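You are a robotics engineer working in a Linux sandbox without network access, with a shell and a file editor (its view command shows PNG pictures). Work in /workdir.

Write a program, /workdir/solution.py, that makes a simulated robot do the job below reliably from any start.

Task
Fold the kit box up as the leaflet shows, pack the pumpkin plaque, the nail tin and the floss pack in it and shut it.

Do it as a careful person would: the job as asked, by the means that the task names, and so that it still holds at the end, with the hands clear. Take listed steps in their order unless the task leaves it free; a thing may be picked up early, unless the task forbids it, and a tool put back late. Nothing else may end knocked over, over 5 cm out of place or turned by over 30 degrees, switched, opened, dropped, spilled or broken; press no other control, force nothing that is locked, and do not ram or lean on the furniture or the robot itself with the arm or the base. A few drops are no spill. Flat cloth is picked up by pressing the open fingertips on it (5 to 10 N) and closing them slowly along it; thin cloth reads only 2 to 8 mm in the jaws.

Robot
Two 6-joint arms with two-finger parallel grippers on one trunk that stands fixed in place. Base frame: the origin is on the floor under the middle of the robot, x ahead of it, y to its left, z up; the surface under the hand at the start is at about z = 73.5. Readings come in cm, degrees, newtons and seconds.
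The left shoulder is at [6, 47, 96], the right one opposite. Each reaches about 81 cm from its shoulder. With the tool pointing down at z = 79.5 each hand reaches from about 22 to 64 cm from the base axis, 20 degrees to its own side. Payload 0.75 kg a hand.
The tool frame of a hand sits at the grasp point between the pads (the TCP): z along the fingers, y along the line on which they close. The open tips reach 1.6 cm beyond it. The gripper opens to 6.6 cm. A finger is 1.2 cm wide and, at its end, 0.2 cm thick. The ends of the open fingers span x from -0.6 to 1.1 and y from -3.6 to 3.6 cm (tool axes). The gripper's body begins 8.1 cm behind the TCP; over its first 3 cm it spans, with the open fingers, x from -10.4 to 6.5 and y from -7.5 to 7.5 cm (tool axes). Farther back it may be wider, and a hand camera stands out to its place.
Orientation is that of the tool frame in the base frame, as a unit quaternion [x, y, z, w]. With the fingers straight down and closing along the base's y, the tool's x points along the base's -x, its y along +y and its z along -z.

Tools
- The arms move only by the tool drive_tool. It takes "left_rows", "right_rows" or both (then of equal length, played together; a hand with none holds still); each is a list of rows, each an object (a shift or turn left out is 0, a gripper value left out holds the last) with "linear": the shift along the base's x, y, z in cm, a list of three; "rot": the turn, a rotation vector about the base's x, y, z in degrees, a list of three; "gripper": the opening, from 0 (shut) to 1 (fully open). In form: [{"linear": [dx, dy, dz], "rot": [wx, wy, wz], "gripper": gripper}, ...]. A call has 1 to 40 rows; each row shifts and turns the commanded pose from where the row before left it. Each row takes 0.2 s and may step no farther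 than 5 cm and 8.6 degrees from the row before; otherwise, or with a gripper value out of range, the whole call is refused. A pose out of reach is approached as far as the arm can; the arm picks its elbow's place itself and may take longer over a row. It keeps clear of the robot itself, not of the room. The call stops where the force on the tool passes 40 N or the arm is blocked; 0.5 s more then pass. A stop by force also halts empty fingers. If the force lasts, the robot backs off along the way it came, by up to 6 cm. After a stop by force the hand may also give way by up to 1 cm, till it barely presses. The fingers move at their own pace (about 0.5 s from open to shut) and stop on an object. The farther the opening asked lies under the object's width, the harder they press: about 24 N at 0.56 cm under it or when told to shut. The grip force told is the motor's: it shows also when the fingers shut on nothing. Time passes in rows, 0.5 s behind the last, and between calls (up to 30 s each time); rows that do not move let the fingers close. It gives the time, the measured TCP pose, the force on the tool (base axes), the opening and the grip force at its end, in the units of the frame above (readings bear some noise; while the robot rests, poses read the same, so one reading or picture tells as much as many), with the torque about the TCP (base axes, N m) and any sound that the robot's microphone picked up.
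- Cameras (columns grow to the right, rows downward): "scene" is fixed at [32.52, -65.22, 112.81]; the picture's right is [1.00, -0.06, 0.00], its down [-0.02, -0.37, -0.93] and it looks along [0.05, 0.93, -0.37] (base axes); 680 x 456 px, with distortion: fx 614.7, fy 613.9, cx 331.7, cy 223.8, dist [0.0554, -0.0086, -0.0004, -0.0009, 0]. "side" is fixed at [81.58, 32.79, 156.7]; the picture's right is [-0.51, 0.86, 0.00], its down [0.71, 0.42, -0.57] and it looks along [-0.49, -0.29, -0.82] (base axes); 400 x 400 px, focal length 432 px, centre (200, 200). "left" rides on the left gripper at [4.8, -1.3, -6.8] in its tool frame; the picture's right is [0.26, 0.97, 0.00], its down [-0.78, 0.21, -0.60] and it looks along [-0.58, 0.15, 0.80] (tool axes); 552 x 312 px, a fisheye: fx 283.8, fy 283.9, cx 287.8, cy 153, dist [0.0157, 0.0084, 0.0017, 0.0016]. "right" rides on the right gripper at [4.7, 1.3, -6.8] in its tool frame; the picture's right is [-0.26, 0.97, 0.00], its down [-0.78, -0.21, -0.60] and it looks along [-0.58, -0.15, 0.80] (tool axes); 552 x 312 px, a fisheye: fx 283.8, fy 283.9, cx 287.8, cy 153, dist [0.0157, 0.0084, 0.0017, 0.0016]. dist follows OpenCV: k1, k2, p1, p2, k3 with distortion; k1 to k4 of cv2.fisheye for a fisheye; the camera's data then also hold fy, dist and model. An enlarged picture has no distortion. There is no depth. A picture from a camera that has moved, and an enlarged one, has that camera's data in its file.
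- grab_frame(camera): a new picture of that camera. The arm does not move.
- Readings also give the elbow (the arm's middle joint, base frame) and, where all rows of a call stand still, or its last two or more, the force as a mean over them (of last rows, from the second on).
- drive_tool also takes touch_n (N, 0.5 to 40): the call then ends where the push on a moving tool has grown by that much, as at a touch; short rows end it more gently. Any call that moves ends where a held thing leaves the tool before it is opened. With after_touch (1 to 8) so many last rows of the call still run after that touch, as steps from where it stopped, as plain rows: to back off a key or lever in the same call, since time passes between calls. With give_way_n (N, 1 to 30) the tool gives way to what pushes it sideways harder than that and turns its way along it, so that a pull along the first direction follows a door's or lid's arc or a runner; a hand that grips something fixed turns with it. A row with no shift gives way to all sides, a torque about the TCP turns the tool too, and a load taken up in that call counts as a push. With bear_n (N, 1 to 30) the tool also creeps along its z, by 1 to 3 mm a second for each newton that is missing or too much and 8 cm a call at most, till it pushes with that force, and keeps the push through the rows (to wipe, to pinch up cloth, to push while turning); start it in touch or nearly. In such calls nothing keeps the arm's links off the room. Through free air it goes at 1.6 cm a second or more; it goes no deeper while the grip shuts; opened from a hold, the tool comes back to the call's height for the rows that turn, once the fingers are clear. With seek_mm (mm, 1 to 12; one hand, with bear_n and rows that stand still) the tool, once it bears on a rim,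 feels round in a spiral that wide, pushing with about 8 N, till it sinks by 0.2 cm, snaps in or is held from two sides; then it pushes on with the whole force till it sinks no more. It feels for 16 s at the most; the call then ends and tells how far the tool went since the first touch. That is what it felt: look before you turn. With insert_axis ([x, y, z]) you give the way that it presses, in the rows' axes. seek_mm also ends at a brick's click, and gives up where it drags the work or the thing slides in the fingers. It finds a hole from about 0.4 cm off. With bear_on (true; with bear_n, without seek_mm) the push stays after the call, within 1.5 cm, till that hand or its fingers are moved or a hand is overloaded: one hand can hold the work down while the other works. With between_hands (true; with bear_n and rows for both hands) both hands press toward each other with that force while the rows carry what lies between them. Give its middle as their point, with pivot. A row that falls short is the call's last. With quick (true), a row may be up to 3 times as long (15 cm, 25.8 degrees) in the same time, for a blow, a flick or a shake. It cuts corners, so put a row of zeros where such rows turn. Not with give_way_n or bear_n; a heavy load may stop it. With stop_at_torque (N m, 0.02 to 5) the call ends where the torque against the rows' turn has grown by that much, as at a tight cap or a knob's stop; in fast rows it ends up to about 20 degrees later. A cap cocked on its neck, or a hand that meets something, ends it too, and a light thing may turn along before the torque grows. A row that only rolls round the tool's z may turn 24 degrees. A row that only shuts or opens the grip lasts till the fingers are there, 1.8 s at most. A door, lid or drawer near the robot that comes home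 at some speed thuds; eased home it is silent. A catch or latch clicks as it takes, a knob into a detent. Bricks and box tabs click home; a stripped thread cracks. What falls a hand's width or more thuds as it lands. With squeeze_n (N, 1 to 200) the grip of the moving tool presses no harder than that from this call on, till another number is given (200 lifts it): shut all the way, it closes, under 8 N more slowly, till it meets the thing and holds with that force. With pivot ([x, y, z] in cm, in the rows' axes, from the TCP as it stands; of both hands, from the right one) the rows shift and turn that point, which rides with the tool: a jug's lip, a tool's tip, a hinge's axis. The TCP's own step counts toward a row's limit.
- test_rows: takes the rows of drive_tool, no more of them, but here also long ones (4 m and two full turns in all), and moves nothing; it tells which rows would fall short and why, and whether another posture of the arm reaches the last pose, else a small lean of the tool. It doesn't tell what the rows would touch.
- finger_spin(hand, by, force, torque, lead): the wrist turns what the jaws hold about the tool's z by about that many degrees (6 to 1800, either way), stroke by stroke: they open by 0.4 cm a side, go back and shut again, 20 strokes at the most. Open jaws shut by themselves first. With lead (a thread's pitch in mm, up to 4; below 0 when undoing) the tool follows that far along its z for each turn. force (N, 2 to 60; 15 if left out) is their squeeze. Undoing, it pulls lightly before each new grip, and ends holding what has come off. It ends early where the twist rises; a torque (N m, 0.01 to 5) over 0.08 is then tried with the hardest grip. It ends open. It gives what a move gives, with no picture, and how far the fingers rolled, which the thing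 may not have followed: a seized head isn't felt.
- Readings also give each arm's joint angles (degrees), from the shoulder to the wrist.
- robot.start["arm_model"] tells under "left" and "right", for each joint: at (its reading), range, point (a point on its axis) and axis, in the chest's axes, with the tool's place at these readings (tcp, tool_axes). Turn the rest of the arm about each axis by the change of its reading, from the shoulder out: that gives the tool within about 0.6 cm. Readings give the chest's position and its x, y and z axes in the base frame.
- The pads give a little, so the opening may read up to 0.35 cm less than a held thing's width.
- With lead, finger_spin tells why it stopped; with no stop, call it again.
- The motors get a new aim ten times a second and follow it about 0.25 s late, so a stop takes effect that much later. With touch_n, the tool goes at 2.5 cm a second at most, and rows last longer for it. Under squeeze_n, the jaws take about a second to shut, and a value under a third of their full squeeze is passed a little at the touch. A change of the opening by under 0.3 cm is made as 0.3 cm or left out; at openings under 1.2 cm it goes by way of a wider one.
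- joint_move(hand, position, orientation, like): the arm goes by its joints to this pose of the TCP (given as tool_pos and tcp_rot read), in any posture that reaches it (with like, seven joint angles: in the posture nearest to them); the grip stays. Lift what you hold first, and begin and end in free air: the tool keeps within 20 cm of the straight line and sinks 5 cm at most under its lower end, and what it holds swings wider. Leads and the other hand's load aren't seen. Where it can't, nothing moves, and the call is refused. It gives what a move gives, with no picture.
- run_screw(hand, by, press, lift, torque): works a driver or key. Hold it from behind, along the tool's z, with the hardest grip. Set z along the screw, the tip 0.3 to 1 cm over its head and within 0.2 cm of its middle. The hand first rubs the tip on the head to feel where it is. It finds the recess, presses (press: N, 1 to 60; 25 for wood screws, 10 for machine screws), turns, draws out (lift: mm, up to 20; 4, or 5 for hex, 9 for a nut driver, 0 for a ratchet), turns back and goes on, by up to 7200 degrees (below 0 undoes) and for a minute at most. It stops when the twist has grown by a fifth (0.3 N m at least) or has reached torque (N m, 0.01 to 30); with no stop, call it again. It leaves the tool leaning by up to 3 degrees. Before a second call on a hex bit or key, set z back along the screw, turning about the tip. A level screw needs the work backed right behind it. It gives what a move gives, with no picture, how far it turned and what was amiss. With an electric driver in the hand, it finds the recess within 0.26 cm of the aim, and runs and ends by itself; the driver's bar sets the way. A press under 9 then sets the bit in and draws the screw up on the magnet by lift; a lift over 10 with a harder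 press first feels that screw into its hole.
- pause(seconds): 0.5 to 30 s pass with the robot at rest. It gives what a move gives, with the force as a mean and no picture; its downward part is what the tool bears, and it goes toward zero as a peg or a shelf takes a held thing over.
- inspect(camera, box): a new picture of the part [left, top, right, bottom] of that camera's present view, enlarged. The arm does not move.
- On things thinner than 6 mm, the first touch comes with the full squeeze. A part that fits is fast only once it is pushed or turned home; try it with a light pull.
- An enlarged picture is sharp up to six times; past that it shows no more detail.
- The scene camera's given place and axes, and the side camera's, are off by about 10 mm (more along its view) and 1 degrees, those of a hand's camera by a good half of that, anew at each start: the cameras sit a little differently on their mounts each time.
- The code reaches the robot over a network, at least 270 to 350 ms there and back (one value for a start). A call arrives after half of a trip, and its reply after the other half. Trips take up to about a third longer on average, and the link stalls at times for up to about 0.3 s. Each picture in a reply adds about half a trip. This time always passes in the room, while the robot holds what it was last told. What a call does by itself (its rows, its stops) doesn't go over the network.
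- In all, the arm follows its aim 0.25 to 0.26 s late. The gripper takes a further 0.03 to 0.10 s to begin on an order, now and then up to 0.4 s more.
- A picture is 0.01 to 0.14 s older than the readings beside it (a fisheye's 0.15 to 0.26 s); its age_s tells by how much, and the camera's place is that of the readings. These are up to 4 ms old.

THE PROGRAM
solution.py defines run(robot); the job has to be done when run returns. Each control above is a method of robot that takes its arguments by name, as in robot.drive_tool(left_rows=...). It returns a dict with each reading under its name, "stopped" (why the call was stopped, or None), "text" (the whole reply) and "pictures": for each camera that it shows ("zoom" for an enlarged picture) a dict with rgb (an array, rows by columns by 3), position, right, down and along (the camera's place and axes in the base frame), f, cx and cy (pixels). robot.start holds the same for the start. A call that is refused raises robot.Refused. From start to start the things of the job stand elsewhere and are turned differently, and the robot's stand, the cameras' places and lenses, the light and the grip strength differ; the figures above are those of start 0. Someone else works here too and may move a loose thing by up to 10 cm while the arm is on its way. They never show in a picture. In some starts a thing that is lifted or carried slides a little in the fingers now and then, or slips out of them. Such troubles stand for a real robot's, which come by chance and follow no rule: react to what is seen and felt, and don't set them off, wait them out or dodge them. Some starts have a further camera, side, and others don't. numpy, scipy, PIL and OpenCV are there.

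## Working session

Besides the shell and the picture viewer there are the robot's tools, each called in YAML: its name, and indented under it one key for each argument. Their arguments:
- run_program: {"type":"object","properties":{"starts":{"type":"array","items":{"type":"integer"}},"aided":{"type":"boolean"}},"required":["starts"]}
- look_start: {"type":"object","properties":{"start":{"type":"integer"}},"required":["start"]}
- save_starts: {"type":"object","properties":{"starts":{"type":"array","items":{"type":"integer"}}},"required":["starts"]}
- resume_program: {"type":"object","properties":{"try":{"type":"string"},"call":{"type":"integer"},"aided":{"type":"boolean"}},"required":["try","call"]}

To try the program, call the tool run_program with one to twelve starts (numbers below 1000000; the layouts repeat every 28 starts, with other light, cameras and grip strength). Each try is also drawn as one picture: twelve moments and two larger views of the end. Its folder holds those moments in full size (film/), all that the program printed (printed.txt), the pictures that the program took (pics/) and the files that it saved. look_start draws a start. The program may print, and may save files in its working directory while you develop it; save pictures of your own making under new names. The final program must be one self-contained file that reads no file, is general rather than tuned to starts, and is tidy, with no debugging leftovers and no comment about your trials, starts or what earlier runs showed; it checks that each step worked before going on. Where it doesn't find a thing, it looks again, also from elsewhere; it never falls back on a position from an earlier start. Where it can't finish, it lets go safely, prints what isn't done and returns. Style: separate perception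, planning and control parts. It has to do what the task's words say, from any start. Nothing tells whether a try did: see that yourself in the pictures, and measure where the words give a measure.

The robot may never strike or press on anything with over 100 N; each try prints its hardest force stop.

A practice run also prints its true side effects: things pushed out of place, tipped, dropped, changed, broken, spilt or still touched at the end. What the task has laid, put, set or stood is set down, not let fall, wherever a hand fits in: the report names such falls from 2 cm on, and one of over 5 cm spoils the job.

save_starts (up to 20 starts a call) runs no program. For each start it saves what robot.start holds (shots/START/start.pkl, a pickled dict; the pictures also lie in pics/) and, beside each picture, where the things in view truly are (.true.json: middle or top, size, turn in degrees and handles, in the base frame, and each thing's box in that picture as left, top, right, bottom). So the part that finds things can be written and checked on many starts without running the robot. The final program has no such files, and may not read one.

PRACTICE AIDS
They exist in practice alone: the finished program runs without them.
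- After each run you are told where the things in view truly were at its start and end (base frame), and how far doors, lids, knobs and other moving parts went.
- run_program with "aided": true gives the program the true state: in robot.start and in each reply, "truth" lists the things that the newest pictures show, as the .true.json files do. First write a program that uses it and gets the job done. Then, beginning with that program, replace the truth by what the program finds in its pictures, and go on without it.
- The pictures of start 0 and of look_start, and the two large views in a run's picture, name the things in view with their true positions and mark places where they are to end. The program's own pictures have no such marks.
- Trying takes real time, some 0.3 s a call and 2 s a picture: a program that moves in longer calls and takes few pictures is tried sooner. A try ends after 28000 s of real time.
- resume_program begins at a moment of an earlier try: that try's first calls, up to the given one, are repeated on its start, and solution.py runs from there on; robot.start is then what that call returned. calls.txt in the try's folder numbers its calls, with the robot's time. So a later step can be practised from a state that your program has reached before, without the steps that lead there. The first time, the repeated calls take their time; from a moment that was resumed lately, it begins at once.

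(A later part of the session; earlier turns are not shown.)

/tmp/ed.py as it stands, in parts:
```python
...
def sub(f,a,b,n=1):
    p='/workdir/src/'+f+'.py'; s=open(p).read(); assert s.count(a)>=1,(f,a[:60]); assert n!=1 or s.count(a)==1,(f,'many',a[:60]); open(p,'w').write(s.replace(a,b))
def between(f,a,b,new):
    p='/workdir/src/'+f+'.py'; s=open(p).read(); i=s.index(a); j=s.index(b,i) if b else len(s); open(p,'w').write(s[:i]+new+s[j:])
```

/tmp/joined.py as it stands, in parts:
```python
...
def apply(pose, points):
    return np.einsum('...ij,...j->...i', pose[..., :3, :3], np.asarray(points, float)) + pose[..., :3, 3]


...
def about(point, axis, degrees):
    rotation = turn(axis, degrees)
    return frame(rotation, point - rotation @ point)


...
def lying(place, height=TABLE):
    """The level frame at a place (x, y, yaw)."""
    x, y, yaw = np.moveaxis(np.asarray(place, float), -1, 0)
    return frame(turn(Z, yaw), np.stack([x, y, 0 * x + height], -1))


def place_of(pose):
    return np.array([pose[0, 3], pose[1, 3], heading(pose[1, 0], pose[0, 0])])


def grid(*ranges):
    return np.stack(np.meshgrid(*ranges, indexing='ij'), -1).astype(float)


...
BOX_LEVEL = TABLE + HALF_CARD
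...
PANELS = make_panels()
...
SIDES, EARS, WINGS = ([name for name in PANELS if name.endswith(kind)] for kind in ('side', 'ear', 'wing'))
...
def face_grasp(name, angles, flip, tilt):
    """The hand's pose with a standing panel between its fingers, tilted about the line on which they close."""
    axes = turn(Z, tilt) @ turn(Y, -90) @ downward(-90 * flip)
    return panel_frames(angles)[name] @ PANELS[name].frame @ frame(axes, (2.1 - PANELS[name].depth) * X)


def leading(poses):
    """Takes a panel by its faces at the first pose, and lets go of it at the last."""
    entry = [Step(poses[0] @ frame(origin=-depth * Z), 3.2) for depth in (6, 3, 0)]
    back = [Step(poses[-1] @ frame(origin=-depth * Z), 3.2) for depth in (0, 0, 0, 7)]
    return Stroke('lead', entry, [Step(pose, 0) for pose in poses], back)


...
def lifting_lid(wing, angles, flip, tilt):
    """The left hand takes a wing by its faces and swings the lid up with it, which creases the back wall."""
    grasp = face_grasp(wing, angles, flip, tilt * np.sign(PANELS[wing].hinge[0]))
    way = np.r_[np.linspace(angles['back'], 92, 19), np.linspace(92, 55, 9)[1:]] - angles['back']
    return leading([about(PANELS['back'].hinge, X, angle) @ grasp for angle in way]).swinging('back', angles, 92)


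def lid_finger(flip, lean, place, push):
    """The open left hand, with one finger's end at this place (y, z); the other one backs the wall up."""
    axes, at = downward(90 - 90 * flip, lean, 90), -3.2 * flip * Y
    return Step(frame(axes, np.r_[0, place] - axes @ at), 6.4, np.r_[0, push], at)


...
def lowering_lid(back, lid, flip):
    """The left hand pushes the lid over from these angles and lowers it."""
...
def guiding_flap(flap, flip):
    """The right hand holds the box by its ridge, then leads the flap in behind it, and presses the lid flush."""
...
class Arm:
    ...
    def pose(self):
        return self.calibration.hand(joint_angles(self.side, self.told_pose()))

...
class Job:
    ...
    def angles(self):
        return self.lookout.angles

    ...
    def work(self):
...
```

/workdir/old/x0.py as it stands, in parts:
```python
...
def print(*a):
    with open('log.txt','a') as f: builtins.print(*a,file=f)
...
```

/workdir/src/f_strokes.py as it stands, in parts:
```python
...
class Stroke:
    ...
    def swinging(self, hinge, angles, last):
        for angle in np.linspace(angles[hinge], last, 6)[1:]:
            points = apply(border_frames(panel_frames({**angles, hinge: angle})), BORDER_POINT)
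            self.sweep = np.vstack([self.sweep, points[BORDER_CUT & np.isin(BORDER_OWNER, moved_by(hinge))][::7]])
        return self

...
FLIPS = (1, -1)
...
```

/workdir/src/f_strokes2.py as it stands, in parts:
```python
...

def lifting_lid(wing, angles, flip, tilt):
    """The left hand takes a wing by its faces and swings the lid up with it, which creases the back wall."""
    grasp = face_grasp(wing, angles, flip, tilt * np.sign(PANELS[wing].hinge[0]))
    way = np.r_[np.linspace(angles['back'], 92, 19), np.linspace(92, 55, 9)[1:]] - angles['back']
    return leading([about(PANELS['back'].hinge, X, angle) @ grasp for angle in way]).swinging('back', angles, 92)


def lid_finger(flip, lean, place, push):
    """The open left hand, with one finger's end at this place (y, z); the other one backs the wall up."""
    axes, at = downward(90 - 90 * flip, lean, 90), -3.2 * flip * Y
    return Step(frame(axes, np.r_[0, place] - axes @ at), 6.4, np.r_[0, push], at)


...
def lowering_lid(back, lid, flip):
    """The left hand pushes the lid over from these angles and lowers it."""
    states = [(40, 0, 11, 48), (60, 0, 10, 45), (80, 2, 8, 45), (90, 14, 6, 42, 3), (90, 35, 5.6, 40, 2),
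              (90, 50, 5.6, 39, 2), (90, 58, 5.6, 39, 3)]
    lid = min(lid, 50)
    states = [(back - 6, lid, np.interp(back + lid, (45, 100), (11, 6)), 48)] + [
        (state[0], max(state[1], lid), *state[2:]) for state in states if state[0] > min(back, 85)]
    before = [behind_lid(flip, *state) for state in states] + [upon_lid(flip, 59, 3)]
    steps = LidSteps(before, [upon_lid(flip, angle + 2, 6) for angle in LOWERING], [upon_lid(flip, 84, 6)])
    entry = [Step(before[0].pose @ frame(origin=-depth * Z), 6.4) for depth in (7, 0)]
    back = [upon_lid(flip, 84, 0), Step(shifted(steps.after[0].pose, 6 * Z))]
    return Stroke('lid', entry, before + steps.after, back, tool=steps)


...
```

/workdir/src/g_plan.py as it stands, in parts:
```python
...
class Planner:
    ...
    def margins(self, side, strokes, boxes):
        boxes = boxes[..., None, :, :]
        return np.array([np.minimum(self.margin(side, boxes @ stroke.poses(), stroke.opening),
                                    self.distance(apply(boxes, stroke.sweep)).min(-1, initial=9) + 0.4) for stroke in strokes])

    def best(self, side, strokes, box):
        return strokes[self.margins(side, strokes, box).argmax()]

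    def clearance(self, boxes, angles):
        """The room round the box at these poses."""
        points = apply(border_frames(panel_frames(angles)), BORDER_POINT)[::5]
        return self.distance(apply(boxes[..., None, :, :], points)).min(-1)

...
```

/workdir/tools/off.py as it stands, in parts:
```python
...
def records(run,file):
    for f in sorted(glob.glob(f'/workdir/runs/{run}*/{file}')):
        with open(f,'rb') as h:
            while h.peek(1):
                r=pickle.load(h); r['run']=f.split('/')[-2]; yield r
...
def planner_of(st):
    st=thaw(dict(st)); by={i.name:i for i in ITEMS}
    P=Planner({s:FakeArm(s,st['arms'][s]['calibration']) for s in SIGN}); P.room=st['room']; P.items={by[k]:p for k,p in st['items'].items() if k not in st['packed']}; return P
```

```bash
cd /workdir && cat src/k_job.py tools/e.py tools/dev.py tools/mk.py tools/dry.py tools/off.py
```

```text
class Job:
    """The steps of the job. Each looks at what it has achieved, and is tried again until its aim is met."""

    def __init__(self, robot):
        link = Link(robot)
        self.arms = {side: Arm(link, side) for side in SIGN}
        self.planner = Planner(self.arms)
        self.crew = Crew(link, self.arms, self.planner)
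        self.lookout = Lookout(self.crew)
        self.locked, self.packed, self.shut = False, [], False

    @property
    def angles(self):
        return self.lookout.angles

    def attempt(self, action, *arguments):
        """Gives the action's result, or None once the hands are clear again if it went wrong."""
        self.lookout.fresh.clear()
        try:
            return action(*arguments)
        except Trouble:
            self.crew.withdraw()

    def observe(self, ranges, side='left'):
        try:
            self.lookout.observe(ranges, side)
        except Trouble:
            self.crew.withdraw()
            self.lookout.observe(ranges, side)

    def around(self, hinges, below, above):
        return {name: (max(self.angles[name] - below, -45 if name in EARS else -10), self.angles[name] + above) for name in hinges}

    def check(self, hinge):
        """Look at a hinge that may have moved, unless nothing has touched the box since the last look at it."""
        if (self.angles[hinge] > 20 or hinge in EARS) and hinge not in self.lookout.fresh:
            self.observe({**self.around(self.loose_side(hinge), 26, 10), **self.around([hinge], 48, 12)})

    def loose_side(self, hinge):
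        return [PANELS[hinge].parent] if hinge in EARS and not self.locked else []

    def make_room(self, needs, wishes=(), berth=0, enough=0.7):
        """Move the box to where the hands can do what is needed, and it keeps so wide a berth of the items.

        If it has to be moved, the wishes are met too as far as they can be.
        """
        demands = Demands(needs, berth)
        for _ in range(3):
            fitness = self.planner.fitness(self.lookout.box, demands)
            if fitness > enough:
                return
            stroke, goal, better = self.planner.moving(self.lookout.box, self.angles, demands, Demands(wishes or needs))
            if better < fitness + 0.4 or self.planner.margins('left', [stroke], np.eye(4)) < -0.3:
                return
            self.attempt(self.crew.perform, stroke, np.eye(4))
            self.lookout.box = goal
            self.observe({})

    def choose(self, side, strokes):
        return self.planner.best(side, strokes, self.lookout.box)

    def sight_box(self, ranges):
        """The box's pose as each hand sees it."""
        self.observe({}, 'right')
        right = self.lookout.box
        self.observe(ranges)
        return {'left': self.lookout.box, 'right': right}

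    def strokes_for(self, hinge, **angles):
        return [folding_stroke(hinge, {**self.angles, **angles}, flip) for flip in FLIPS]

    def coming_strokes(self, hinge):
        kin = next((group for group in (SIDES, EARS) if hinge in group), [hinge])
        return [('left', self.strokes_for(name, **{name: angle}))
                for name in kin for angle in (0, 45, 70) if angle > self.angles[name] - 22]

    def bend(self, hinge, wanted, least, tries=8):
        """Fold a hinge stroke by stroke till it stays at the wanted angle, or gains no more beyond the least one."""
        self.check(hinge)
        for _ in range(tries):
            before = self.angles[hinge]
            if before >= wanted:
                return
            self.make_room([('left', self.strokes_for(hinge))], wishes=self.coming_strokes(hinge))
            stroke = self.choose('left', self.strokes_for(hinge))
            self.attempt(self.crew.perform, stroke, self.lookout.box)
            ranges = self.around(self.loose_side(hinge), 26, 10)
            ranges[hinge] = (before - 16 if before > 6 else before - 8, max(before, stroke.outcome, 18) + 22)
            self.angles[hinge] = stroke.outcome
            self.observe(ranges)
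            if least <= self.angles[hinge] < before + 2:
                return
        if self.angles[hinge] < least:
            raise Trouble(f'the {hinge} does not stay folded')

    def front_needs(self):
        creased = {**self.angles, 'front': 32, 'inner': 45} if self.angles['front'] < 22 else self.angles
        needs = [('left', [pinning()]), ('left', [pushing_inner_wall()]),
                 ('right', [raising_front(creased, flip) for flip in FLIPS])]
        return needs + [('right', [creasing_front(self.angles, flip) for flip in FLIPS])] * (creased is not self.angles)

    def work_front(self, action):
        needs = self.front_needs()
        self.make_room(needs, enough=1.0)
        boxes = self.sight_box({})
        return self.attempt(action, self.choose(*needs[-1]), boxes)

    def lock_front(self):
        for _ in range(3):
            if self.angles['front'] < 22:
                self.work_front(self.crew.crease_front)
                self.angles.update(front=32, inner=45)
                self.observe({'front': (0, 56), 'inner': (10, 66)})
        if self.work_front(self.crew.lock_front):
            self.angles.update(front=90, top=90, inner=90, **dict.fromkeys(SIDES + FRONT_EARS, 90))
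            self.observe(self.around(['front'], 60, 4))
            self.locked = self.angles['front'] > 82
        if self.locked:
            self.angles['front'] = 90
            self.lookout.fixed.update(['front', 'top', 'inner'], SIDES, FRONT_EARS)
        else:
            self.angles.update(front=45, top=0, inner=55)
            self.observe({'front': (0, 94), 'inner': (20, 140)})

    def fold_tray(self):
        for side in sorted(SIDES, key=lambda side: -self.planner.margins('left', self.strokes_for(side), self.lookout.box).max()):
            self.bend(side, 80, 70)
        self.bend('inner', 23, 16)
        for _ in range(4):
            for ear in EARS:
                side = PANELS[ear].parent
                self.bend(side, 66 if has_folded_ear(side, self.angles) else 78, 50, 3)
                self.bend(ear, 55, 50)
            for ear in FRONT_EARS:
                self.bend(ear, 86, 78)
            for side in SIDES:
                self.bend(side, 80, 60, 3)
            self.lock_front()
            if self.locked:
                return
        raise Trouble('the front wall does not lock')

    def fold_lid(self):
        for ear in BACK_EARS * (not self.packed):
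            self.bend(ear, 86, 80)
        for wanted, least in ((30, 30), (89, 85)):
            for wing in WINGS:
                self.bend(wing, wanted, least)
        self.bend('flap', 52, 44)

    def ready_lid(self):
        """Folding one part may push another one back: go over them all till none needs a stroke."""
        for _ in range(3):
            self.fold_lid()
            if self.lookout.fresh.issuperset(WINGS):
                return

    def pack(self, item):
        for _ in range(10):
            pose = inv(self.lookout.box) @ self.planner.items[item]
            if room_inside(item, pose) > 0 and norm((pose - item.slot)[:2, 3]) < 0.9:
                self.packed.append(item)
                del self.planner.items[item]
                return
            if room_inside(item, pose) < -2:
                self.make_room([('left', setting_down(item))], wishes=[('left', setting_down(other)) for other in ITEMS], berth=8)
            self.attempt(self.haul, item)
        raise Trouble(f'the {item.name} does not get into the box')

    def haul(self, item):
        haul = self.planner.haul(item, self.lookout.box)
        if room_inside(item, inv(self.lookout.box) @ haul.goal) > -2:
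            slot = inv(self.lookout.box) @ haul.goal
            self.observe({}, haul.side)
            haul = haul._replace(goal=self.lookout.box @ slot)
        if self.lookout.confirm(item, haul):
            source = self.planner.items[item]
            likely = (haul.goal, source) if self.attempt(self.crew.carry, haul, source) else (source, haul.goal)
            self.planner.items[item] = self.lookout.search(item, *likely)

    def shut_lid(self):
        for _ in range(4):
            back, lid = self.angles['back'], self.angles['lid']
            needs = [('left', [lowering_lid(max(back, 44), lid, flip) for flip in FLIPS]),
                     ('right', [guiding_flap(self.angles['flap'], flip) for flip in FLIPS])]
            if back < 30:
                needs.append(('left', [lifting_lid(wing, self.angles, flip, tilt)
                                       for wing in WINGS for flip in FLIPS for tilt in (38, 24, 50)]))
                self.make_room(needs, enough=1.0)
            boxes = self.sight_box({})
            lowering, guiding, *lifting = [self.choose(*need) for need in needs]
            self.attempt(self.crew.shut_lid, lifting[0] if lifting else None, lowering, guiding, boxes)
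            self.angles.update(back=90, lid=90)
            self.observe({'back': (0, 94), 'lid': (0, 98)})
            if self.angles['back'] > 75:
                self.angles['back'] = 88
                self.observe({'lid': (40, 98)})
                self.shut = self.angles['lid'] > 85
            if self.shut:
                return
        raise Trouble('the lid does not stay shut')

    def set_up(self):
        for arm in self.arms.values():
            arm.resync()
        self.lookout.set_up()

    def work(self):
        if not self.locked:
            self.fold_tray()
        self.fold_lid()
        for item in ITEMS:
            if item not in self.packed:
                self.pack(item)
        self.ready_lid()
        self.shut_lid()

    def left_undone(self):
        return (['folding the box'] * (not self.locked) + [f'packing the {item.name}' for item in ITEMS
                                                           if item not in self.packed] + ['shutting it'] * (not self.shut))


def run(robot):
    job = Job(robot)
    try:
        job.set_up()
        job.work()
    except Trouble as trouble:
        job.crew.withdraw()
        print(f'Stopped: {trouble}. Not done: {", ".join(job.left_undone())}.')
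    for side in SIGN:
        job.attempt(job.crew.park, side)
# ---- logging
def T(h):
    t = true_angles(2); return round(t[h]) if h in t else '?'
def job_state(job):
    return dict(arms={s: {k: v for k, v in a.__dict__.items() if k not in ('link', 'view')} for s, a in job.arms.items()}, box=job.lookout.box, angles=dict(job.angles), room=job.planner.room,
                items={i.name: p for i, p in job.planner.items.items()}, floor=job.crew.floor, time=job.crew.link.readings['time'], parked=set(job.crew.parked), locked=job.locked, packed=[i.name for i in job.packed], M=DEV.get('M'))
def restore(job, st):
    st = thaw(st); by = {i.name: i for i in ITEMS}; DEV['n'] = st['n']; DEV['M'] = st['M']; DEV['truth'] = st['truth']
    for s, a in job.arms.items(): a.__dict__.update(st['arms'][s]); a.view.hide_fingers(a.calibration.lens, OPEN, 5)
    job.lookout.box, job.lookout.angles, job.planner.room = st['box'], st['angles'], st['room']; job.planner.items = {by[k]: p for k, p in st['items'].items() if k not in st['packed']}
    job.crew.floor, job.crew.parked, job.locked, job.packed = st['floor'], st['parked'], st['locked'], [by[k] for k in st['packed']]; job.lookout.fixed = set(['front', 'top', 'inner'] + SIDES + FRONT_EARS) if job.locked else set()
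def save(job): record('states.pkl', **job_state(job))
def err(pose, name='kit box'):
    e = place_of(DEV['M'] @ pose) - true_place(name); e[2] = (e[2] + 90) % 180 - 90; return e
def after_setup(r, job):
    DEV['M'] = lying(true_place(), BOX_LEVEL) @ inv(job.lookout.box) if 'kit box' in DEV['truth'] else np.eye(4)
    note('SETUP', place_of(job.lookout.box), *[err(p, i.name) for i, p in job.planner.items.items()], f"{_time.time()-DEV['t0']:.0f}s")
def after_track(r, views, guess, angles, ranges, *a):
    DEV['fits'] = DEV.get('fits', []) + [f'{r[0].share:.2f}/{r[0].count}/{min(r[1], 99):.0f}']
    record('views.pkl', view=views[-1], nth=len(views), guess=guess, angles=dict(angles), ranges=ranges, args=a, M=DEV['M'], fit=r[0].angles)
def after_observe(r, look, ranges, side='left'):
    t = true_angles(1); off = [f'{short(h)}{look.angles[h]:.0f}/{t[h]:.0f}' for h in t if h not in ranges and abs(look.angles[h] - t[h]) > 6]
    note(DEV.pop('did', side), *[f'{short(h)}={look.angles[h]:.0f}/{T(h)}' for h in ranges], *[f"^{DEV['max'].get(h, 0):.0f}" for h in list(ranges)[-1:] if DEV.get('max')], 'e', err(look.box), *DEV.pop('fits', []), *(['OFF'] + off if off else []))
def before_perform(crew, stroke, base):
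    DEV['max'] = {}
    m = crew.planner.margins('left', [stroke], base)[0]; DEV['did'] = f"{stroke.kind}{len(stroke.work)} m{m:.1f}" 
wrap(Job, 'set_up', after=after_setup); wrap(None, 'track_box', after=after_track); wrap(Lookout, 'observe', after=after_observe); wrap(Crew, 'perform', before=before_perform)
wrap(Planner, 'moving', after=lambda r, p, box, angles, demands, wishes: note('place', place_of(box), '->', place_of(r[1]), p.fitness(box, demands), '->', r[2], p.fitness(r[1], wishes)))
def start_trace(hinges, name='kit box'):
    def f(crew, *a):
        DEV['trace'] = (hinges, name, lying(true_place(name))); note('TRACE', *hinges, *[f"m{JOB.planner.margins(side, [s], a[-1][side])[0]:.1f}" for s in a if isinstance(s, Stroke) for side in ['right' if s.work[0].pose[1, 2] > 0 else 'left']])
    return f
def after_drive(r, link, ways, *a, **k):
    for h, v in true_angles(0).items(): DEV.setdefault('max', {})[h] = max(v, DEV.get('max', {}).get(h, -99))
    if 'trace' not in DEV: return
    hinges, name, first = DEV['trace']; t = true_angles(0)
    for arm in ways:
        if np.allclose(arm.base, np.eye(4)) and hinges: continue
        base = arm.base if hinges else lying(true_place(name)); tip = (inv(base) @ (np.eye(4) if hinges else DEV['M']) @ arm.pose())[:3, 3] + (0, 7.65 * bool(hinges), 0); f = arm.force() @ base[:3, :3]
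        note('  ', arm.side[0], tip, 'F', *[f'{v:.0f}' for v in f], '|', *[f'{t[h]:.0f}' if h in t else '?' for h in hinges], '' if hinges else f'w{arm.opening():.1f}', '|', place_of(inv(first) @ lying(true_place(name))))
wrap(Link, 'drive', after=after_drive)
wrap(Crew, 'crease_front', before=start_trace(['front', 'top', 'inner'])); wrap(Crew, 'lock_front', before=start_trace(['front', 'top', 'inner'] + SIDES + FRONT_EARS)); wrap(Crew, 'shut_lid', before=start_trace(['back', 'lid', 'flap'] + WINGS + BACK_EARS))
wrap(Crew, 'carry', before=lambda crew, haul, source: start_trace([], [i.name for i, p in JOB.planner.items.items() if p is source][0])(crew))
wrap(Job, 'attempt', after=lambda *a: DEV.pop('trace', 0))
wrap(Planner, 'haul', after=lambda r, p, item, box: note('haul', item.name, r.side, r.margin, 'w', r.grasp.width, 'lean', np.degrees(np.arccos(-r.grasp.pose[2, 2])), place_of(p.items[item]), '->', place_of(r.goal)))
wrap(Item, 'find', after=lambda r, item, views, *a: 'M' in DEV and (record('finds.pkl', view=views[-1], name=item.name, args=a, M=DEV['M']), note('find', item.name, None if r is None else err(r, item.name), '' if r is None else item.shown(views[-1], r))))
wrap(Crew, 'withdraw', before=lambda c: note('WITHDRAW', repr(sys.exc_info()[1])[:150]))
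wrap(Job, 'make_room', before=lambda job, *a, **k: save(job))
wrap(Planner, 'route', after=lambda r, p, side, *a: len(r) > 2 and p.margin(side, np.array(r)[1:-1], least_bend=0) < -.5 and note('route', side, p.margin(side, np.array(r)[:, None], least_bend=0)))
def run(robot):
    global JOB
    job = JOB = Job(Counted(robot))
    try:
        if STATE: restore(job, min(pickle.loads(zlib.decompress(base64.b64decode(STATE))), key=lambda st: abs(st['time'] - robot.start['time'])))
        else: job.set_up()
        experiment(job); note('DONE', f"{_time.time()-DEV['t0']:.0f}s")
    except Exception as e:
        note('FAIL', repr(e)[:300], [(f.name, f.lineno) for f in traceback.extract_tb(e.__traceback__)][1:]); job.crew.withdraw()
    for side in SIGN: job.attempt(job.crew.park, side)
def experiment(job): job.work()


# ======== development wrapper
import sys, pickle, base64, builtins, traceback, zlib, time as _time
np.set_printoptions(precision=2, suppress=True, linewidth=200)
DEV = {'n': 0, 'truth': {}, 't0': _time.time()}
TRUE_NAMES = {'front wall': 'front', 'wall top': 'top', 'inner wall': 'inner', 'back wall': 'back', 'lid flap': 'flap', 'left lid wing': 'left wing', 'right lid wing': 'right wing'}
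def true_angles(age=1): return {TRUE_NAMES.get(k[8:], k[8:]): t['now'] for k, t in DEV['truth'].items() if 'now' in t and t['n'] >= DEV['n'] - age}
def true_place(name='kit box'):
    t = DEV['truth'].get(name); return np.r_[t['centre'][:2], t['yaw']] if t else np.full(3, np.nan)
def short(h): return ''.join(w[0] for w in h.split()) if ' ' in h else h[:2]
def fmt(x):
    if isinstance(x, (float, np.floating)): return f'{x:.1f}'
    if isinstance(x, np.ndarray): return '[' + ' '.join(f'{v:.1f}' for v in x.ravel()) + ']'
    return x
def note(*a):
    with open('log.txt', 'a') as f: builtins.print(DEV['n'], *map(fmt, a), file=f)
class Counted:
    def __init__(s, r):
        s.r = r; s.start = dict(r.start); s.Refused = r.Refused; pics = r.start['pictures']
        s.start['pictures'] = {side: pics.get(side) or pics.get('left') or pics['right'] for side in SIGN}
    def __getattr__(s, k):
        def f(**kw):
            r = getattr(s.r, k)(**kw); DEV['n'] += 1
            for t in r.get('truth', []): DEV['truth'][t['name']] = {**t, 'n': DEV['n']}
            for key in r:
                if 'sound' in key or 'heard' in key: note('SOUND', r[key])
            if r.get('stopped'): note('STOP', r['stopped'][:110])
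            return r
        return f
def wrap(owner, name, after=None, before=None):
    get, put = (globals().__getitem__, globals().__setitem__) if owner is None else (lambda n: getattr(owner, n), lambda n, v: setattr(owner, n, v))
    f = get(name)
    def g(*a, **k):
        if before: before(*a, **k)
        r = f(*a, **k)
        if after: after(r, *a, **k)
        return r
    put(name, g)
def freeze(x):
    if isinstance(x, View): return ('View!', {**x.__dict__, 'rgb': np.uint8(np.clip(x.rgb / 1.5, 0, 255).round()), 'gain': 1.5, 'hidden': np.packbits(x.hidden), 'fingers': np.packbits(x.fingers)})
    if isinstance(x, Room): return ('Room!', np.array(x.heights, np.float16))
    if isinstance(x, Calibration): return ('Cal!', (x.side, x.told_lens, x.errors, x.anchor))
    if isinstance(x, dict): return {k: freeze(v) for k, v in x.items()}
    if isinstance(x, list): return [freeze(v) for v in x]
    return x
def thaw(x):
    if isinstance(x, tuple) and len(x) == 2 and isinstance(x[0], str) and x[0].endswith('!'):
        if x[0] == 'Room!': return Room(x[1].astype(float))
        if x[0] == 'Cal!': return Calibration(*x[1])
        v = View.__new__(View); v.__dict__.update(x[1]); v.rgb = v.rgb.astype(np.float32) * v.__dict__.pop('gain', 1); h, w = v.rgb.shape[:2]
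        v.hidden, v.fingers = (np.unpackbits(m)[:h*w].reshape(h, w) > 0 for m in (v.hidden, v.fingers)); return v
    if isinstance(x, dict): return {k: thaw(v) for k, v in x.items()}
    if isinstance(x, list): return [thaw(v) for v in x]
    return x
def record(file, **things):
    with open(file, 'ab') as f: pickle.dump(freeze(dict(n=DEV['n'], truth=dict(DEV['truth']), **things)), f)
# mk.py [run call]...: joins src + dev + tools/e.py into solution.py, optionally with the states saved at those calls; mk.py final: src only
import sys,glob,base64,pickle,zlib
src=''.join(open(f).read() for f in sorted(glob.glob('/workdir/src/*.py')))
states=[]
for run,call in zip(sys.argv[1::2],sys.argv[2::2]):
    f=(glob.glob(f'/workdir/runs/{run}/states.pkl') or glob.glob(f'/workdir/runs/{run}*/states.pkl'))[0]; found=[]
    with open(f,'rb') as h:
        while h.peek(1): found.append(pickle.load(h))
    states.append([s for s in found if s['n']<=int(call)][-1]); print(f.split('/')[-2],'call',states[-1]['n'])
state=base64.b64encode(zlib.compress(pickle.dumps(states))).decode() if states else ''
s=src if sys.argv[1:]==['final'] else src+open('/workdir/tools/dev.py').read()+f'\nSTATE = {state!r}\n'+open('/workdir/tools/e.py').read()
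compile(s,'solution.py','exec'); open('/workdir/solution.py','w').write(s)
import os
def planners():
    for r in setups():
        H,box,items=pickle.load(open('/tmp/H2_%s.pkl'%r['run'],'rb'))
        P=Planner({s:FakeArm(s,r['cals'][s]) for s in SIGN}); P.room=Room(ndimage.grey_opening(H[1],6)); P.items={i:items[i.name] for i in ITEMS if i.name in items}; yield r['run'][4:],P,box
def dry(name,P,box):
    job=Job.__new__(Job); job.arms=P.arms; job.planner=P; job.locked=False; job.packed=[]; job.shut=False; out=[name]; low=[]
    class C:
        floor=TABLE+8
        def perform(s,st,base):
            m=P.margins('left',[st],base)[0]; rt=P.route('left',base@st.entry[0].pose,s.floor); P.arms['left'].q=P.arms['left'].calibration.readings(base@st.work[-1].pose@frame(origin=-7*Z))
            r=P.margin('left',np.array(rt[1:]),least_bend=0) if len(rt)>1 else 9
            if st.kind in('lead','slide'): out.append(f"{st.kind}{m:.1f}{place_of(job.lookout.box).round()}")
            elif m<.6: out.append(f'!{st.kind}{m:.1f}')
            if r<0: out.append(f'route{r:.1f}')
        def crease_front(s,b,boxes): out.append(f"CREASE {P.margins('left',[pinning()],boxes['left'])[0]:.1f} {P.margins('right',[b],boxes['left'])[0]:.1f}{place_of(job.lookout.box).round()}")
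        def lock_front(s,b,boxes): out.append(f"FRONT {P.margins('left',[pushing_inner_wall()],boxes['left'])[0]:.1f} {P.margins('right',[b],boxes['left'])[0]:.1f}{place_of(job.lookout.box).round()}"); return True
        def shut_lid(s,a,b,c,boxes): out.append(f"LID {P.margins('left',[a,b],boxes['left']).round(1)} {P.margins('right',[c],boxes['left'])[0]:.1f}{place_of(job.lookout.box).round()}")
    job.crew=C(); job.lookout=Lookout.__new__(Lookout); job.lookout.box=box; job.lookout.angles=dict(FLAT); job.lookout.fresh=set(); job.lookout.fixed=set(); job.lookout.observe=lambda *a:None
    t=time.time(); job.fold_tray(); job.fold_lid(); out.append('|'); job.make_room([('left', setting_down(ITEMS[0]))], wishes=[('left', setting_down(o)) for o in ITEMS], berth=8); out.append('HAUL '+' '.join(f'{P.haul(i,job.lookout.box).margin:.1f}' for i in P.items)+str(place_of(job.lookout.box).round())); P.items.clear(); job.shut_lid(); print(*out,round(time.time()-t),flush=True)
for a in planners():
    if sys.argv[2:] and a[0][5:] not in sys.argv[2:]: continue
    if os.fork()==0: dry(*a); os._exit(0)
while True:
    try: os.wait()
    except ChildProcessError: break
# offline helper: from off import *
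import sys,glob,pickle,time,json
sys.path.insert(0,'/workdir/tools')
_src=''.join(open(f).read() for f in sorted(glob.glob('/workdir/src/*.py')))+open('/workdir/tools/dev.py').read()
open('/tmp/joined.py','w').write(_src); exec(compile(_src,'/tmp/joined.py','exec'))
def records(run,file):
    for f in sorted(glob.glob(f'/workdir/runs/{run}*/{file}')):
        with open(f,'rb') as h:
            while h.peek(1):
                r=pickle.load(h); r['run']=f.split('/')[-2]; yield r
def sheet(ims,cols,name='m'):
    ims=[np.clip(i,0,255).astype(np.uint8) for i in ims]
    while len(ims)%cols: ims.append(ims[0]*0)
    cv2.imwrite(f'/workdir/pics/{name}.png',np.vstack([np.hstack(ims[i:i+cols]) for i in range(0,len(ims),cols)])[...,::-1])
def room_image(room,tag=''):
    h=np.array(room.heights); im=cv2.applyColorMap(np.uint8(np.sqrt(h/27)*255),cv2.COLORMAP_JET)[...,::-1].copy(); im[h==0]=40
    im=cv2.resize(np.ascontiguousarray(im.transpose(1,0,2)[::-1]),None,fx=2,fy=2,interpolation=cv2.INTER_NEAREST); cv2.putText(im,tag,(2,14),0,.5,(255,255,255)); return im
def draw(im,P,col=(255,255,255),closed=1): cv2.polylines(im,[np.int32(np.c_[P[:,0]*4,(70-P[:,1])*4])],closed,col)
def setups():
    for r in records('08[23]','setup.pkl'):
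        r=thaw(r); r['all']=r['views']['left']+r['views']['right']; [v.balance() for v in r['all']]; yield r
class FakeArm:
    def __init__(s,side,cal): s.side=side; s.calibration=cal; s.q=cal.readings(frame(downward(),(27,-42*SIGN[side],102.5)))
    def aim(s): return s.calibration.hand(s.q)
def true_of(r): return {TRUE_NAMES.get(k[8:],k[8:]):t['now'] for k,t in r['truth'].items() if 'now' in t}
def true_box(r): t=r['truth']['kit box']; return inv(r['M'])@lying(np.r_[t['centre'][:2],t['yaw']],BOX_LEVEL)
def overlay(v,box,angles,k=1.5,col=(0,255,0)):
    im=cv2.resize(np.uint8(np.clip(v.rgb,0,255)),None,fx=k,fy=k)
    for p in Rims(v,box,angles).pixels: cv2.circle(im,tuple(np.int32(p*k+k/2-.5)),1,col,-1)
    return im
exec(open('/workdir/tools/why.py').read())
def planner_of(st):
    st=thaw(dict(st)); by={i.name:i for i in ITEMS}
    P=Planner({s:FakeArm(s,st['arms'][s]['calibration']) for s in SIGN}); P.room=st['room']; P.items={by[k]:p for k,p in st['items'].items() if k not in st['packed']}; return P
```

```bash
cd /workdir && cat src/d_items.py src/d_h_room.py tools/why.py tools/ed.py; cat tools/py; ls runs | tail -15
```

```text
# ---------------------------------------------------------------- the things to be packed
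# An item's frame lies in its top face, with y across its narrow way.
ITEM_HEIGHT = 1.6
ITEM_TOP = TABLE + ITEM_HEIGHT


def is_ivory(rgb):
    red, green, blue = np.moveaxis(rgb, -1, 0)
    return is_pale(rgb) | (red > 1.1 * MAT_GREY) & (green > 0.9 * red) & (blue > 0.72 * red) & (blue < 0.9 * red)


def is_blue(rgb):
    return (rgb[..., 2] > 1.3 * rgb[..., 0] + 5) & (rgb[..., 1] > rgb[..., 0])


def is_orange(rgb):
    red, green, blue = np.moveaxis(rgb, -1, 0)
    return (red > 1.42 * green) & (red > 2.3 * blue) & (green > 1.1 * blue) & (red > 1.1 * MAT_GREY)


class Item:
    """An upright prism, known by its colour; slot is its place (x, y, yaw) in the box."""

    def __init__(self, name, half_outline, colour, slot):
        self.name, self.colour, self.slot = name, colour, lying(slot, HALF_CARD + ITEM_HEIGHT)
        self.top = np.array([(x, y, 0) for x, y in mirrored(half_outline)])
        self.half = np.abs(self.top).max(0) + ITEM_HEIGHT * Z
        edges = zip(self.top, np.roll(self.top, -1, 0))
        self.faces = [self.top] + [np.array([a, b, b - ITEM_HEIGHT * Z, a - ITEM_HEIGHT * Z]) for a, b in edges]

    def votes(self, rgb):
        rivals = (is_blue(rgb) | is_orange(rgb)) & ~self.colour(rgb)
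        return self.colour(rgb) - 0.6 * is_mat(rgb) - 1.0 * rivals

    def shown(self, view, pose):
        """The share of it that has its colour in the view if it stands at this pose, less that share round it."""
        chart = Chart(pose, 7, 0.2)
        (rgb, seen), shadow = chart.colours(view), chart.shadow(view, self.faces)
        ring = cv2.dilate(shadow, np.ones((13, 13))) - cv2.dilate(shadow, np.ones((5, 5)))
        return np.sum(seen * self.colour(rgb) * (shadow / shadow.sum() - 2 * ring / (np.sum(ring * seen) + 1)))

    def find(self, views, near, reach):
        """Its pose within reach of a point at its top's height; None if no view shows it."""
        pose, _ = best_match(views, frame(origin=near), [self.top], self.votes, 5, 0.5, reach, range(0, 180, 15), ring=1)
        views = [view for view in views if self.shown(view, pose) > 0.15]
        if not views:
            return None
        for cell, reach, yaws in ((0.2, 2.4, range(0, 360, 10)), (0.1, 0.4, range(-8, 9, 2))):
            pose, _ = best_match(views, pose, self.faces, self.votes, 6, cell, reach, yaws, 0.01)
        return pose if max(self.shown(view, pose) for view in views) > 0.22 else None


ITEMS = [Item('pumpkin plaque', [(0.9, -2.65), (2.2, -2.1), (2.85, -0.9), (2.85, 0.2), (2.2, 1.35), (1.2, 1.8), (0.45, 1.7),
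                                 (0.4, 2.65)], is_ivory, (0, 3.3, 90)),
         Item('nail tin', [(2.8, -1.9), (2.8, 1.9)], is_blue, (-2.55, -2.7, 90)),
         Item('floss pack', [(2.9, -1.7), (2.9, 1.7)], is_orange, (2.65, -2.7, 90))]


# ---------------------------------------------------------------- what else stands on the table
TALLEST, LOW = 27.0, 5.0


def is_mat(rgb, brightest=1.35):
    """The dark grey mat, or the green one beside it."""
    grey = (rgb.mean(-1) < brightest * MAT_GREY) & (np.ptp(rgb, axis=-1) < 0.2 * rgb.mean(-1))
    return grey | (rgb.mean(-1) > 0.8 * MAT_GREY) & (rgb[..., 1] > 1.06 * rgb[..., ::2].max(-1))


def is_pale(rgb):
    red, green = rgb[..., 0], rgb[..., 1]
    return (rgb.min(-1) > 1.5 * MAT_GREY) & (green > 0.9 * red) & (green < 1.1 * red)


def large_parts(mask, least):
    """The numbered regions of a mask; those of fewer pixels are left out."""
    labels, _ = ndimage.label(mask)
    return labels * (np.bincount(labels.ravel()) > least)[labels]


def sheets_in(view):
    """Where a view shows large pale things such as the leaflet; nothing else on the table stands tall."""
    labels, mask = large_parts(is_pale(view.rgb) & ~is_card(view.rgb), 500), np.zeros(view.hidden.shape, np.uint8)
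    for label in np.unique(labels)[1:]:
        cv2.fillPoly(mask, [cv2.convexHull(np.argwhere(labels == label)[:, ::-1].astype(np.int32))], 1)
    return cv2.dilate(cv2.morphologyEx(mask, cv2.MORPH_CLOSE, np.ones((31, 31))), np.ones((7, 7))) > 0


class Room:
    """Heights of the obstacles over the table, and distances from them. What has not been seen counts as tall."""
    CELL, CORNER, SHAPE = 0.5, np.array([0, -50, TABLE]), (160, 240, 64)

    def __init__(self, heights=TALLEST):
        self.heights = np.broadcast_to(heights, self.SHAPE[:2])
        x, _, z = np.ix_(*self.ticks())
        solid = np.where(x > BEAM_EDGE + 3, z - TABLE < self.heights[..., None],
                         (x <= BEAM_EDGE) & (z >= BEAM_BOTTOM) & (z <= BEAM_TOP))
        self.field = self.CELL * (ndimage.distance_transform_edt(~solid) - ndimage.distance_transform_edt(solid))

    @classmethod
    def ticks(cls):
        return [start + cls.CELL * np.arange(count) for start, count in zip(cls.CORNER, cls.SHAPE)]

    @classmethod
    def heights_from(cls, view, known):
        """How high things may be, as the view shows the mat behind them; known are polygons that count as mat."""
        bare = cv2.morphologyEx(np.uint8(is_mat(cv2.blur(view.rgb, (3, 3)), 1.7)), cv2.MORPH_OPEN, np.ones((7, 7)))
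        for polygon in known:
            corners = view.pixels(apply(inv(view.camera), np.linspace(polygon, np.roll(polygon, -1, 0), 6, axis=1)))
            corners = [corners.reshape(-1, 2).round().astype(np.int32)]
            cv2.polylines(cv2.fillPoly(bare, corners, 1), corners, True, 1, 9)
        bare = cv2.morphologyEx(bare, cv2.MORPH_CLOSE, np.ones((7, 7)))
        bare, low = (large_parts(mask & ~view.hidden, 3000) > 0 for mask in (bare > 0, ~sheets_in(view)))
        levels = np.array([0, 1, 2, 3, 4, 5, 6, 8, 10, 13, 16, 20])
        pixels = view.pixels(apply(inv(view.camera), grid(*cls.ticks()[:2], TABLE + levels)))
        u, v = np.moveaxis(np.clip(pixels, 0, view.size - 1).round().astype(int), -1, 0)
        return np.where(view.sees(pixels) & (bare[v, u] | low[v, u] & (levels >= LOW)), levels, TALLEST).min(-1)

    def distance(self, points):
        cells = np.clip((points - self.CORNER) / self.CELL, 0, np.array(self.SHAPE) - 1).round().astype(int)
        return self.field[tuple(np.moveaxis(cells, -1, 0))]
def why(P,side,stroke,box):
    poses=box@stroke.poses(); q=P.arms[side].calibration.readings(poses); balls=hand_balls(stroke.opening)
    c=P.distance(apply(poses[...,None,:,:],balls[:,:3]))-balls[:,3]
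    j=np.minimum(q-(-170,-100,26,-160,20,-170),(170,68,172,160,122,170)-q)/4; L=leeway(side,q,20)
    n,b=np.unravel_index(c.argmin(),c.shape); m,k=np.unravel_index(j.argmin(),j.shape)
    return f"clear {c.min():.1f}(p{n} b{b}) joint {j.min():.1f}(p{m} q{k+1}) body {L.min():.1f}"
import re
def sub(f,a,b,n=1):
    p='/workdir/src/'+f+'.py'; s=open(p).read(); assert s.count(a)>=1,(f,a[:60]); assert n!=1 or s.count(a)==1,(f,'many',a[:60]); open(p,'w').write(s.replace(a,b))
def between(f,a,b,new):
    p='/workdir/src/'+f+'.py'; s=open(p).read(); i=s.index(a); j=s.index(b,i) if b else len(s); open(p,'w').write(s[:i]+new+s[j:])
#!/bin/bash
# runs a script (file or stdin) with tools/off.py loaded; removes the old montage first
rm -f /workdir/pics/m.png; cd /workdir; PYTHONPATH=/workdir/tools:$PYTHONPATH exec python3 -c "from off import *; exec(compile(open(sys.argv[1]).read() if len(sys.argv)>1 else sys.stdin.read(),'script','exec'))" "$@"
087_start10
088_start11
089_start10
090_start0
090_start1
090_start12
090_start15
090_start2
090_start3
090_start4
090_start5
090_start6
090_start7
090_start8
090_start9
```

```bash
cd /workdir && PYTHONPATH=tools python3 - <<'E'
from ed import *
between('f_strokes2','def lifting_lid(','def lid_finger(','''def lifting_lid(wing, angles, flip, tilt):
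    """The left hand takes a wing by its faces and swings the lid up with it, which creases the back wall.

    The wing turns a little between the fingers, which spares the wrist.
    """
    grasp = face_grasp(wing, angles, flip, tilt * np.sign(PANELS[wing].hinge[0]))
    way = np.r_[np.linspace(angles['back'], 92, 19), np.linspace(92, 55, 9)[1:]] - angles['back']
    return leading([about(PANELS['back'].hinge, X, angle) @ about(apply(grasp, -0.8 * Z), X, -SLIP * angle) @ grasp
                    for angle in way]).swinging('back', angles, 92)


''')
sub('f_strokes2',"def lifting_lid(","SLIP = 0.25\n\n\ndef lifting_lid(")
sub('f_strokes2',"for depth in (7, 0)]\n    back = [upon_lid","for depth in (5.5, 0)]\n    back = [upon_lid")
E
cat > /tmp/s1.py <<'E'
sts={}
for r in records('090','states.pkl'): sts[r['run']]=r
for name in ['090_start15','090_start8','090_start6','090_start2','090_start5']:
    st=sts[name]; P=planner_of(st); P.items={}
    ang={**st['angles'],'back':0,'lid':0,'flap':63,'left wing':97,'right wing':97}
    places=grid(np.arange(24,50,1.5),np.arange(0,36,2),np.arange(-40,85,8)); boxes=lying(places,BOX_LEVEL)
    clear=P.clearance(boxes,ang)
    low=P.margins('left',[lowering_lid(44,0,f) for f in FLIPS],boxes).max(0); gu=P.margins('right',[guiding_flap(63,f) for f in FLIPS],boxes).max(0)
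    rest=np.minimum(np.minimum(low,gu),clear)
    out=[]
    for SLIP,tilts in ((0,(38,24,50)),(.25,(25,12)),(.35,(20,8))):
        li=P.margins('left',[lifting_lid(w,ang,f,t) for w in WINGS for f in FLIPS for t in tilts],boxes).max(0)
        m=np.minimum(li,rest); out.append(f'{m.max():.1f} n>1:{(m>1).sum()} n>0:{(m>0).sum()} {places.reshape(-1,3)[m.argmax()]}')
    print(name,f'rest {rest.max():.1f} {(rest>1).sum()} {(rest>0).sum()}',*out,sep=' | ')
E
OMP_NUM_THREADS=2 tools/py /tmp/s1.py; nproc
```

```text
090_start15 | rest 0.8 0 33 | 0.8 n>1:0 n>0:16 [37.5  2.   8. ] | 0.5 n>1:0 n>0:4 [25.5 12.   0. ] | 0.2 n>1:0 n>0:2 [25.5 14.   0. ]
090_start8 | rest 3.7 233 413 | 3.7 n>1:226 n>0:396 [40.5 12.   0. ] | 3.5 n>1:132 n>0:279 [40.5 14.   0. ] | 3.2 n>1:92 n>0:225 [39. 16.  0.]
090_start6 | rest 2.9 129 274 | 2.7 n>1:114 n>0:248 [34.5  8.   0. ] | 2.4 n>1:57 n>0:170 [37.5 14.   8. ] | 2.3 n>1:29 n>0:131 [37.5 16.   8. ]
090_start2 | rest 2.3 131 245 | 2.3 n>1:129 n>0:238 [33. 12.  8.] | 1.9 n>1:22 n>0:98 [31.5 16.   8. ] | 1.1 n>1:1 n>0:47 [33. 16.  8.]
090_start5 | rest 3.5 300 517 | 3.5 n>1:296 n>0:507 [34.5 18.   8. ] | 3.0 n>1:154 n>0:333 [40.5 16.   0. ] | 2.7 n>1:106 n>0:266 [40.5 16.   0. ]
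2
```

```bash
cd /workdir && cat > /tmp/s1.py <<'E'
sts={}
for r in records('090_start15','states.pkl'): st=r
P=planner_of(st); P.items={}
ang={**st['angles'],'back':0,'lid':0,'flap':63,'left wing':97,'right wing':97}
print(place_of(st['box']))
for place in [(37.5,2,8),(33,8,8),(30,12,0)]:
  box=lying(place,BOX_LEVEL); print(place, why(P,'left',P.best('left',[lowering_lid(44,0,f) for f in FLIPS],box),box),'|',why(P,'right',P.best('right',[guiding_flap(63,f) for f in FLIPS],box),box))
  for SLIP,t in ((0,50),(0,38),(0,24),(.25,38),(.25,25),(.25,12)):
    o=[]
    for w in WINGS:
      s=P.best('left',[lifting_lid(w,ang,f,t) for f in FLIPS],box); o.append(why(P,'left',s,box))
    print(' ',SLIP,t,(-s.work[0].pose[:3,2]).round(2),(-s.work[18].pose[:3,2]).round(2),*o,sep=' | ')
E
OMP_NUM_THREADS=2 tools/py /tmp/s1.py
```

```text
[ 38.07   3.3  -16.1 ]
(37.5, 2, 8) clear 1.6(p1 b14) joint 0.8(p7 q5) body 0.8 | clear 3.5(p3 b8) joint 5.7(p3 q5) body 5.7
  | 0 | 50 | [-0.08  0.77  0.64] | [-0.08 -0.32  0.94] | clear 2.7(p1 b9) joint 2.3(p2 q5) body 0.9 | clear -2.7(p1 b14) joint -3.6(p6 q3) body -3.6
  | 0 | 38 | [-0.1   0.62  0.78] | [-0.1  -0.51  0.86] | clear 3.8(p1 b9) joint 1.0(p6 q5) body 1.0 | clear -3.1(p0 b10) joint -3.6(p6 q3) body -3.6
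  | 0 | 24 | [-0.11  0.41  0.91] | [-0.11 -0.7   0.7 ] | clear 5.1(p1 b8) joint -4.2(p6 q5) body -4.2 | clear 0.1(p0 b10) joint -3.6(p6 q3) body -3.6
  | 0.25 | 38 | [-0.1   0.62  0.78] | [-0.1  -0.51  0.86] | clear 3.8(p1 b9) joint 1.0(p6 q5) body 1.0 | clear -3.1(p0 b10) joint -3.6(p6 q3) body -3.6
  | 0.25 | 25 | [-0.11  0.42  0.9 ] | [-0.11 -0.69  0.72] | clear 5.1(p1 b8) joint -4.0(p6 q5) body -4.0 | clear -0.4(p0 b10) joint -3.6(p6 q3) body -3.6
  | 0.25 | 12 | [-0.12  0.21  0.97] | [-0.12 -0.83  0.54] | clear 4.7(p7 b8) joint -6.2(p7 q5) body -6.2 | clear 2.3(p0 b10) joint -3.6(p6 q3) body -3.6
(33, 8, 8) clear -1.5(p1 b10) joint 1.1(p6 q5) body 1.1 | clear 4.4(p3 b8) joint 4.2(p3 q5) body 4.2
  | 0 | 50 | [-0.08  0.77  0.64] | [-0.08 -0.32  0.94] | clear -0.5(p1 b8) joint -3.0(p1 q6) body -3.4 | clear -4.0(p0 b8) joint 2.9(p2 q5) body 2.9
  | 0 | 38 | [-0.1   0.62  0.78] | [-0.1  -0.51  0.86] | clear 0.8(p1 b6) joint 1.6(p1 q6) body -2.2 | clear -2.7(p0 b8) joint 1.4(p2 q5) body 1.4
  | 0 | 24 | [-0.11  0.41  0.91] | [-0.11 -0.7   0.7 ] | clear 1.2(p1 b6) joint 0.9(p1 q5) body -1.1 | clear 0.1(p0 b8) joint -0.0(p1 q5) body -0.0
  | 0.25 | 38 | [-0.1   0.62  0.78] | [-0.1  -0.51  0.86] | clear 0.8(p1 b6) joint 1.6(p1 q6) body -2.2 | clear -2.7(p0 b8) joint 1.4(p2 q5) body 1.4
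  | 0.25 | 25 | [-0.11  0.42  0.9 ] | [-0.11 -0.69  0.72] | clear 1.2(p1 b6) joint 1.0(p1 q5) body -1.2 | clear 0.1(p0 b8) joint 0.2(p1 q5) body 0.2
  | 0.25 | 12 | [-0.12  0.21  0.97] | [-0.12 -0.83  0.54] | clear 1.4(p1 b7) joint -2.4(p6 q5) body -2.4 | clear 1.0(p1 b10) joint -3.6(p6 q3) body -3.6
(30, 12, 0) clear 0.8(p1 b11) joint 2.6(p7 q5) body -0.4 | clear 2.9(p3 b8) joint 1.2(p2 q5) body 1.2
  | 0 | 50 | [-0.08  0.77  0.64] | [-0.08 -0.32  0.94] | clear 0.1(p1 b8) joint -1.6(p1 q6) body -2.4 | clear -4.5(p0 b8) joint 4.8(p2 q5) body 4.8
  | 0 | 38 | [-0.1   0.62  0.78] | [-0.1  -0.51  0.86] | clear 1.3(p1 b6) joint 2.1(p1 q6) body -1.6 | clear -5.5(p0 b8) joint 2.9(p2 q5) body 2.9
  | 0 | 24 | [-0.11  0.41  0.91] | [-0.11 -0.7   0.7 ] | clear 1.6(p1 b6) joint 2.3(p1 q5) body -0.8 | clear -2.5(p0 b8) joint 1.5(p1 q5) body 1.5
  | 0.25 | 38 | [-0.1   0.62  0.78] | [-0.1  -0.51  0.86] | clear 1.3(p1 b6) joint 2.1(p1 q6) body -1.6 | clear -5.5(p0 b8) joint 2.9(p2 q5) body 2.9
  | 0.25 | 25 | [-0.11  0.42  0.9 ] | [-0.11 -0.69  0.72] | clear 1.6(p1 b6) joint 2.4(p1 q5) body -0.9 | clear -2.7(p0 b8) joint 1.7(p1 q5) body 1.7
  | 0.25 | 12 | [-0.12  0.21  0.97] | [-0.12 -0.83  0.54] | clear 1.8(p1 b6) joint 1.3(p7 q5) body -0.6 | clear 0.0(p1 b12) joint 0.2(p1 q5) body 0.2
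```

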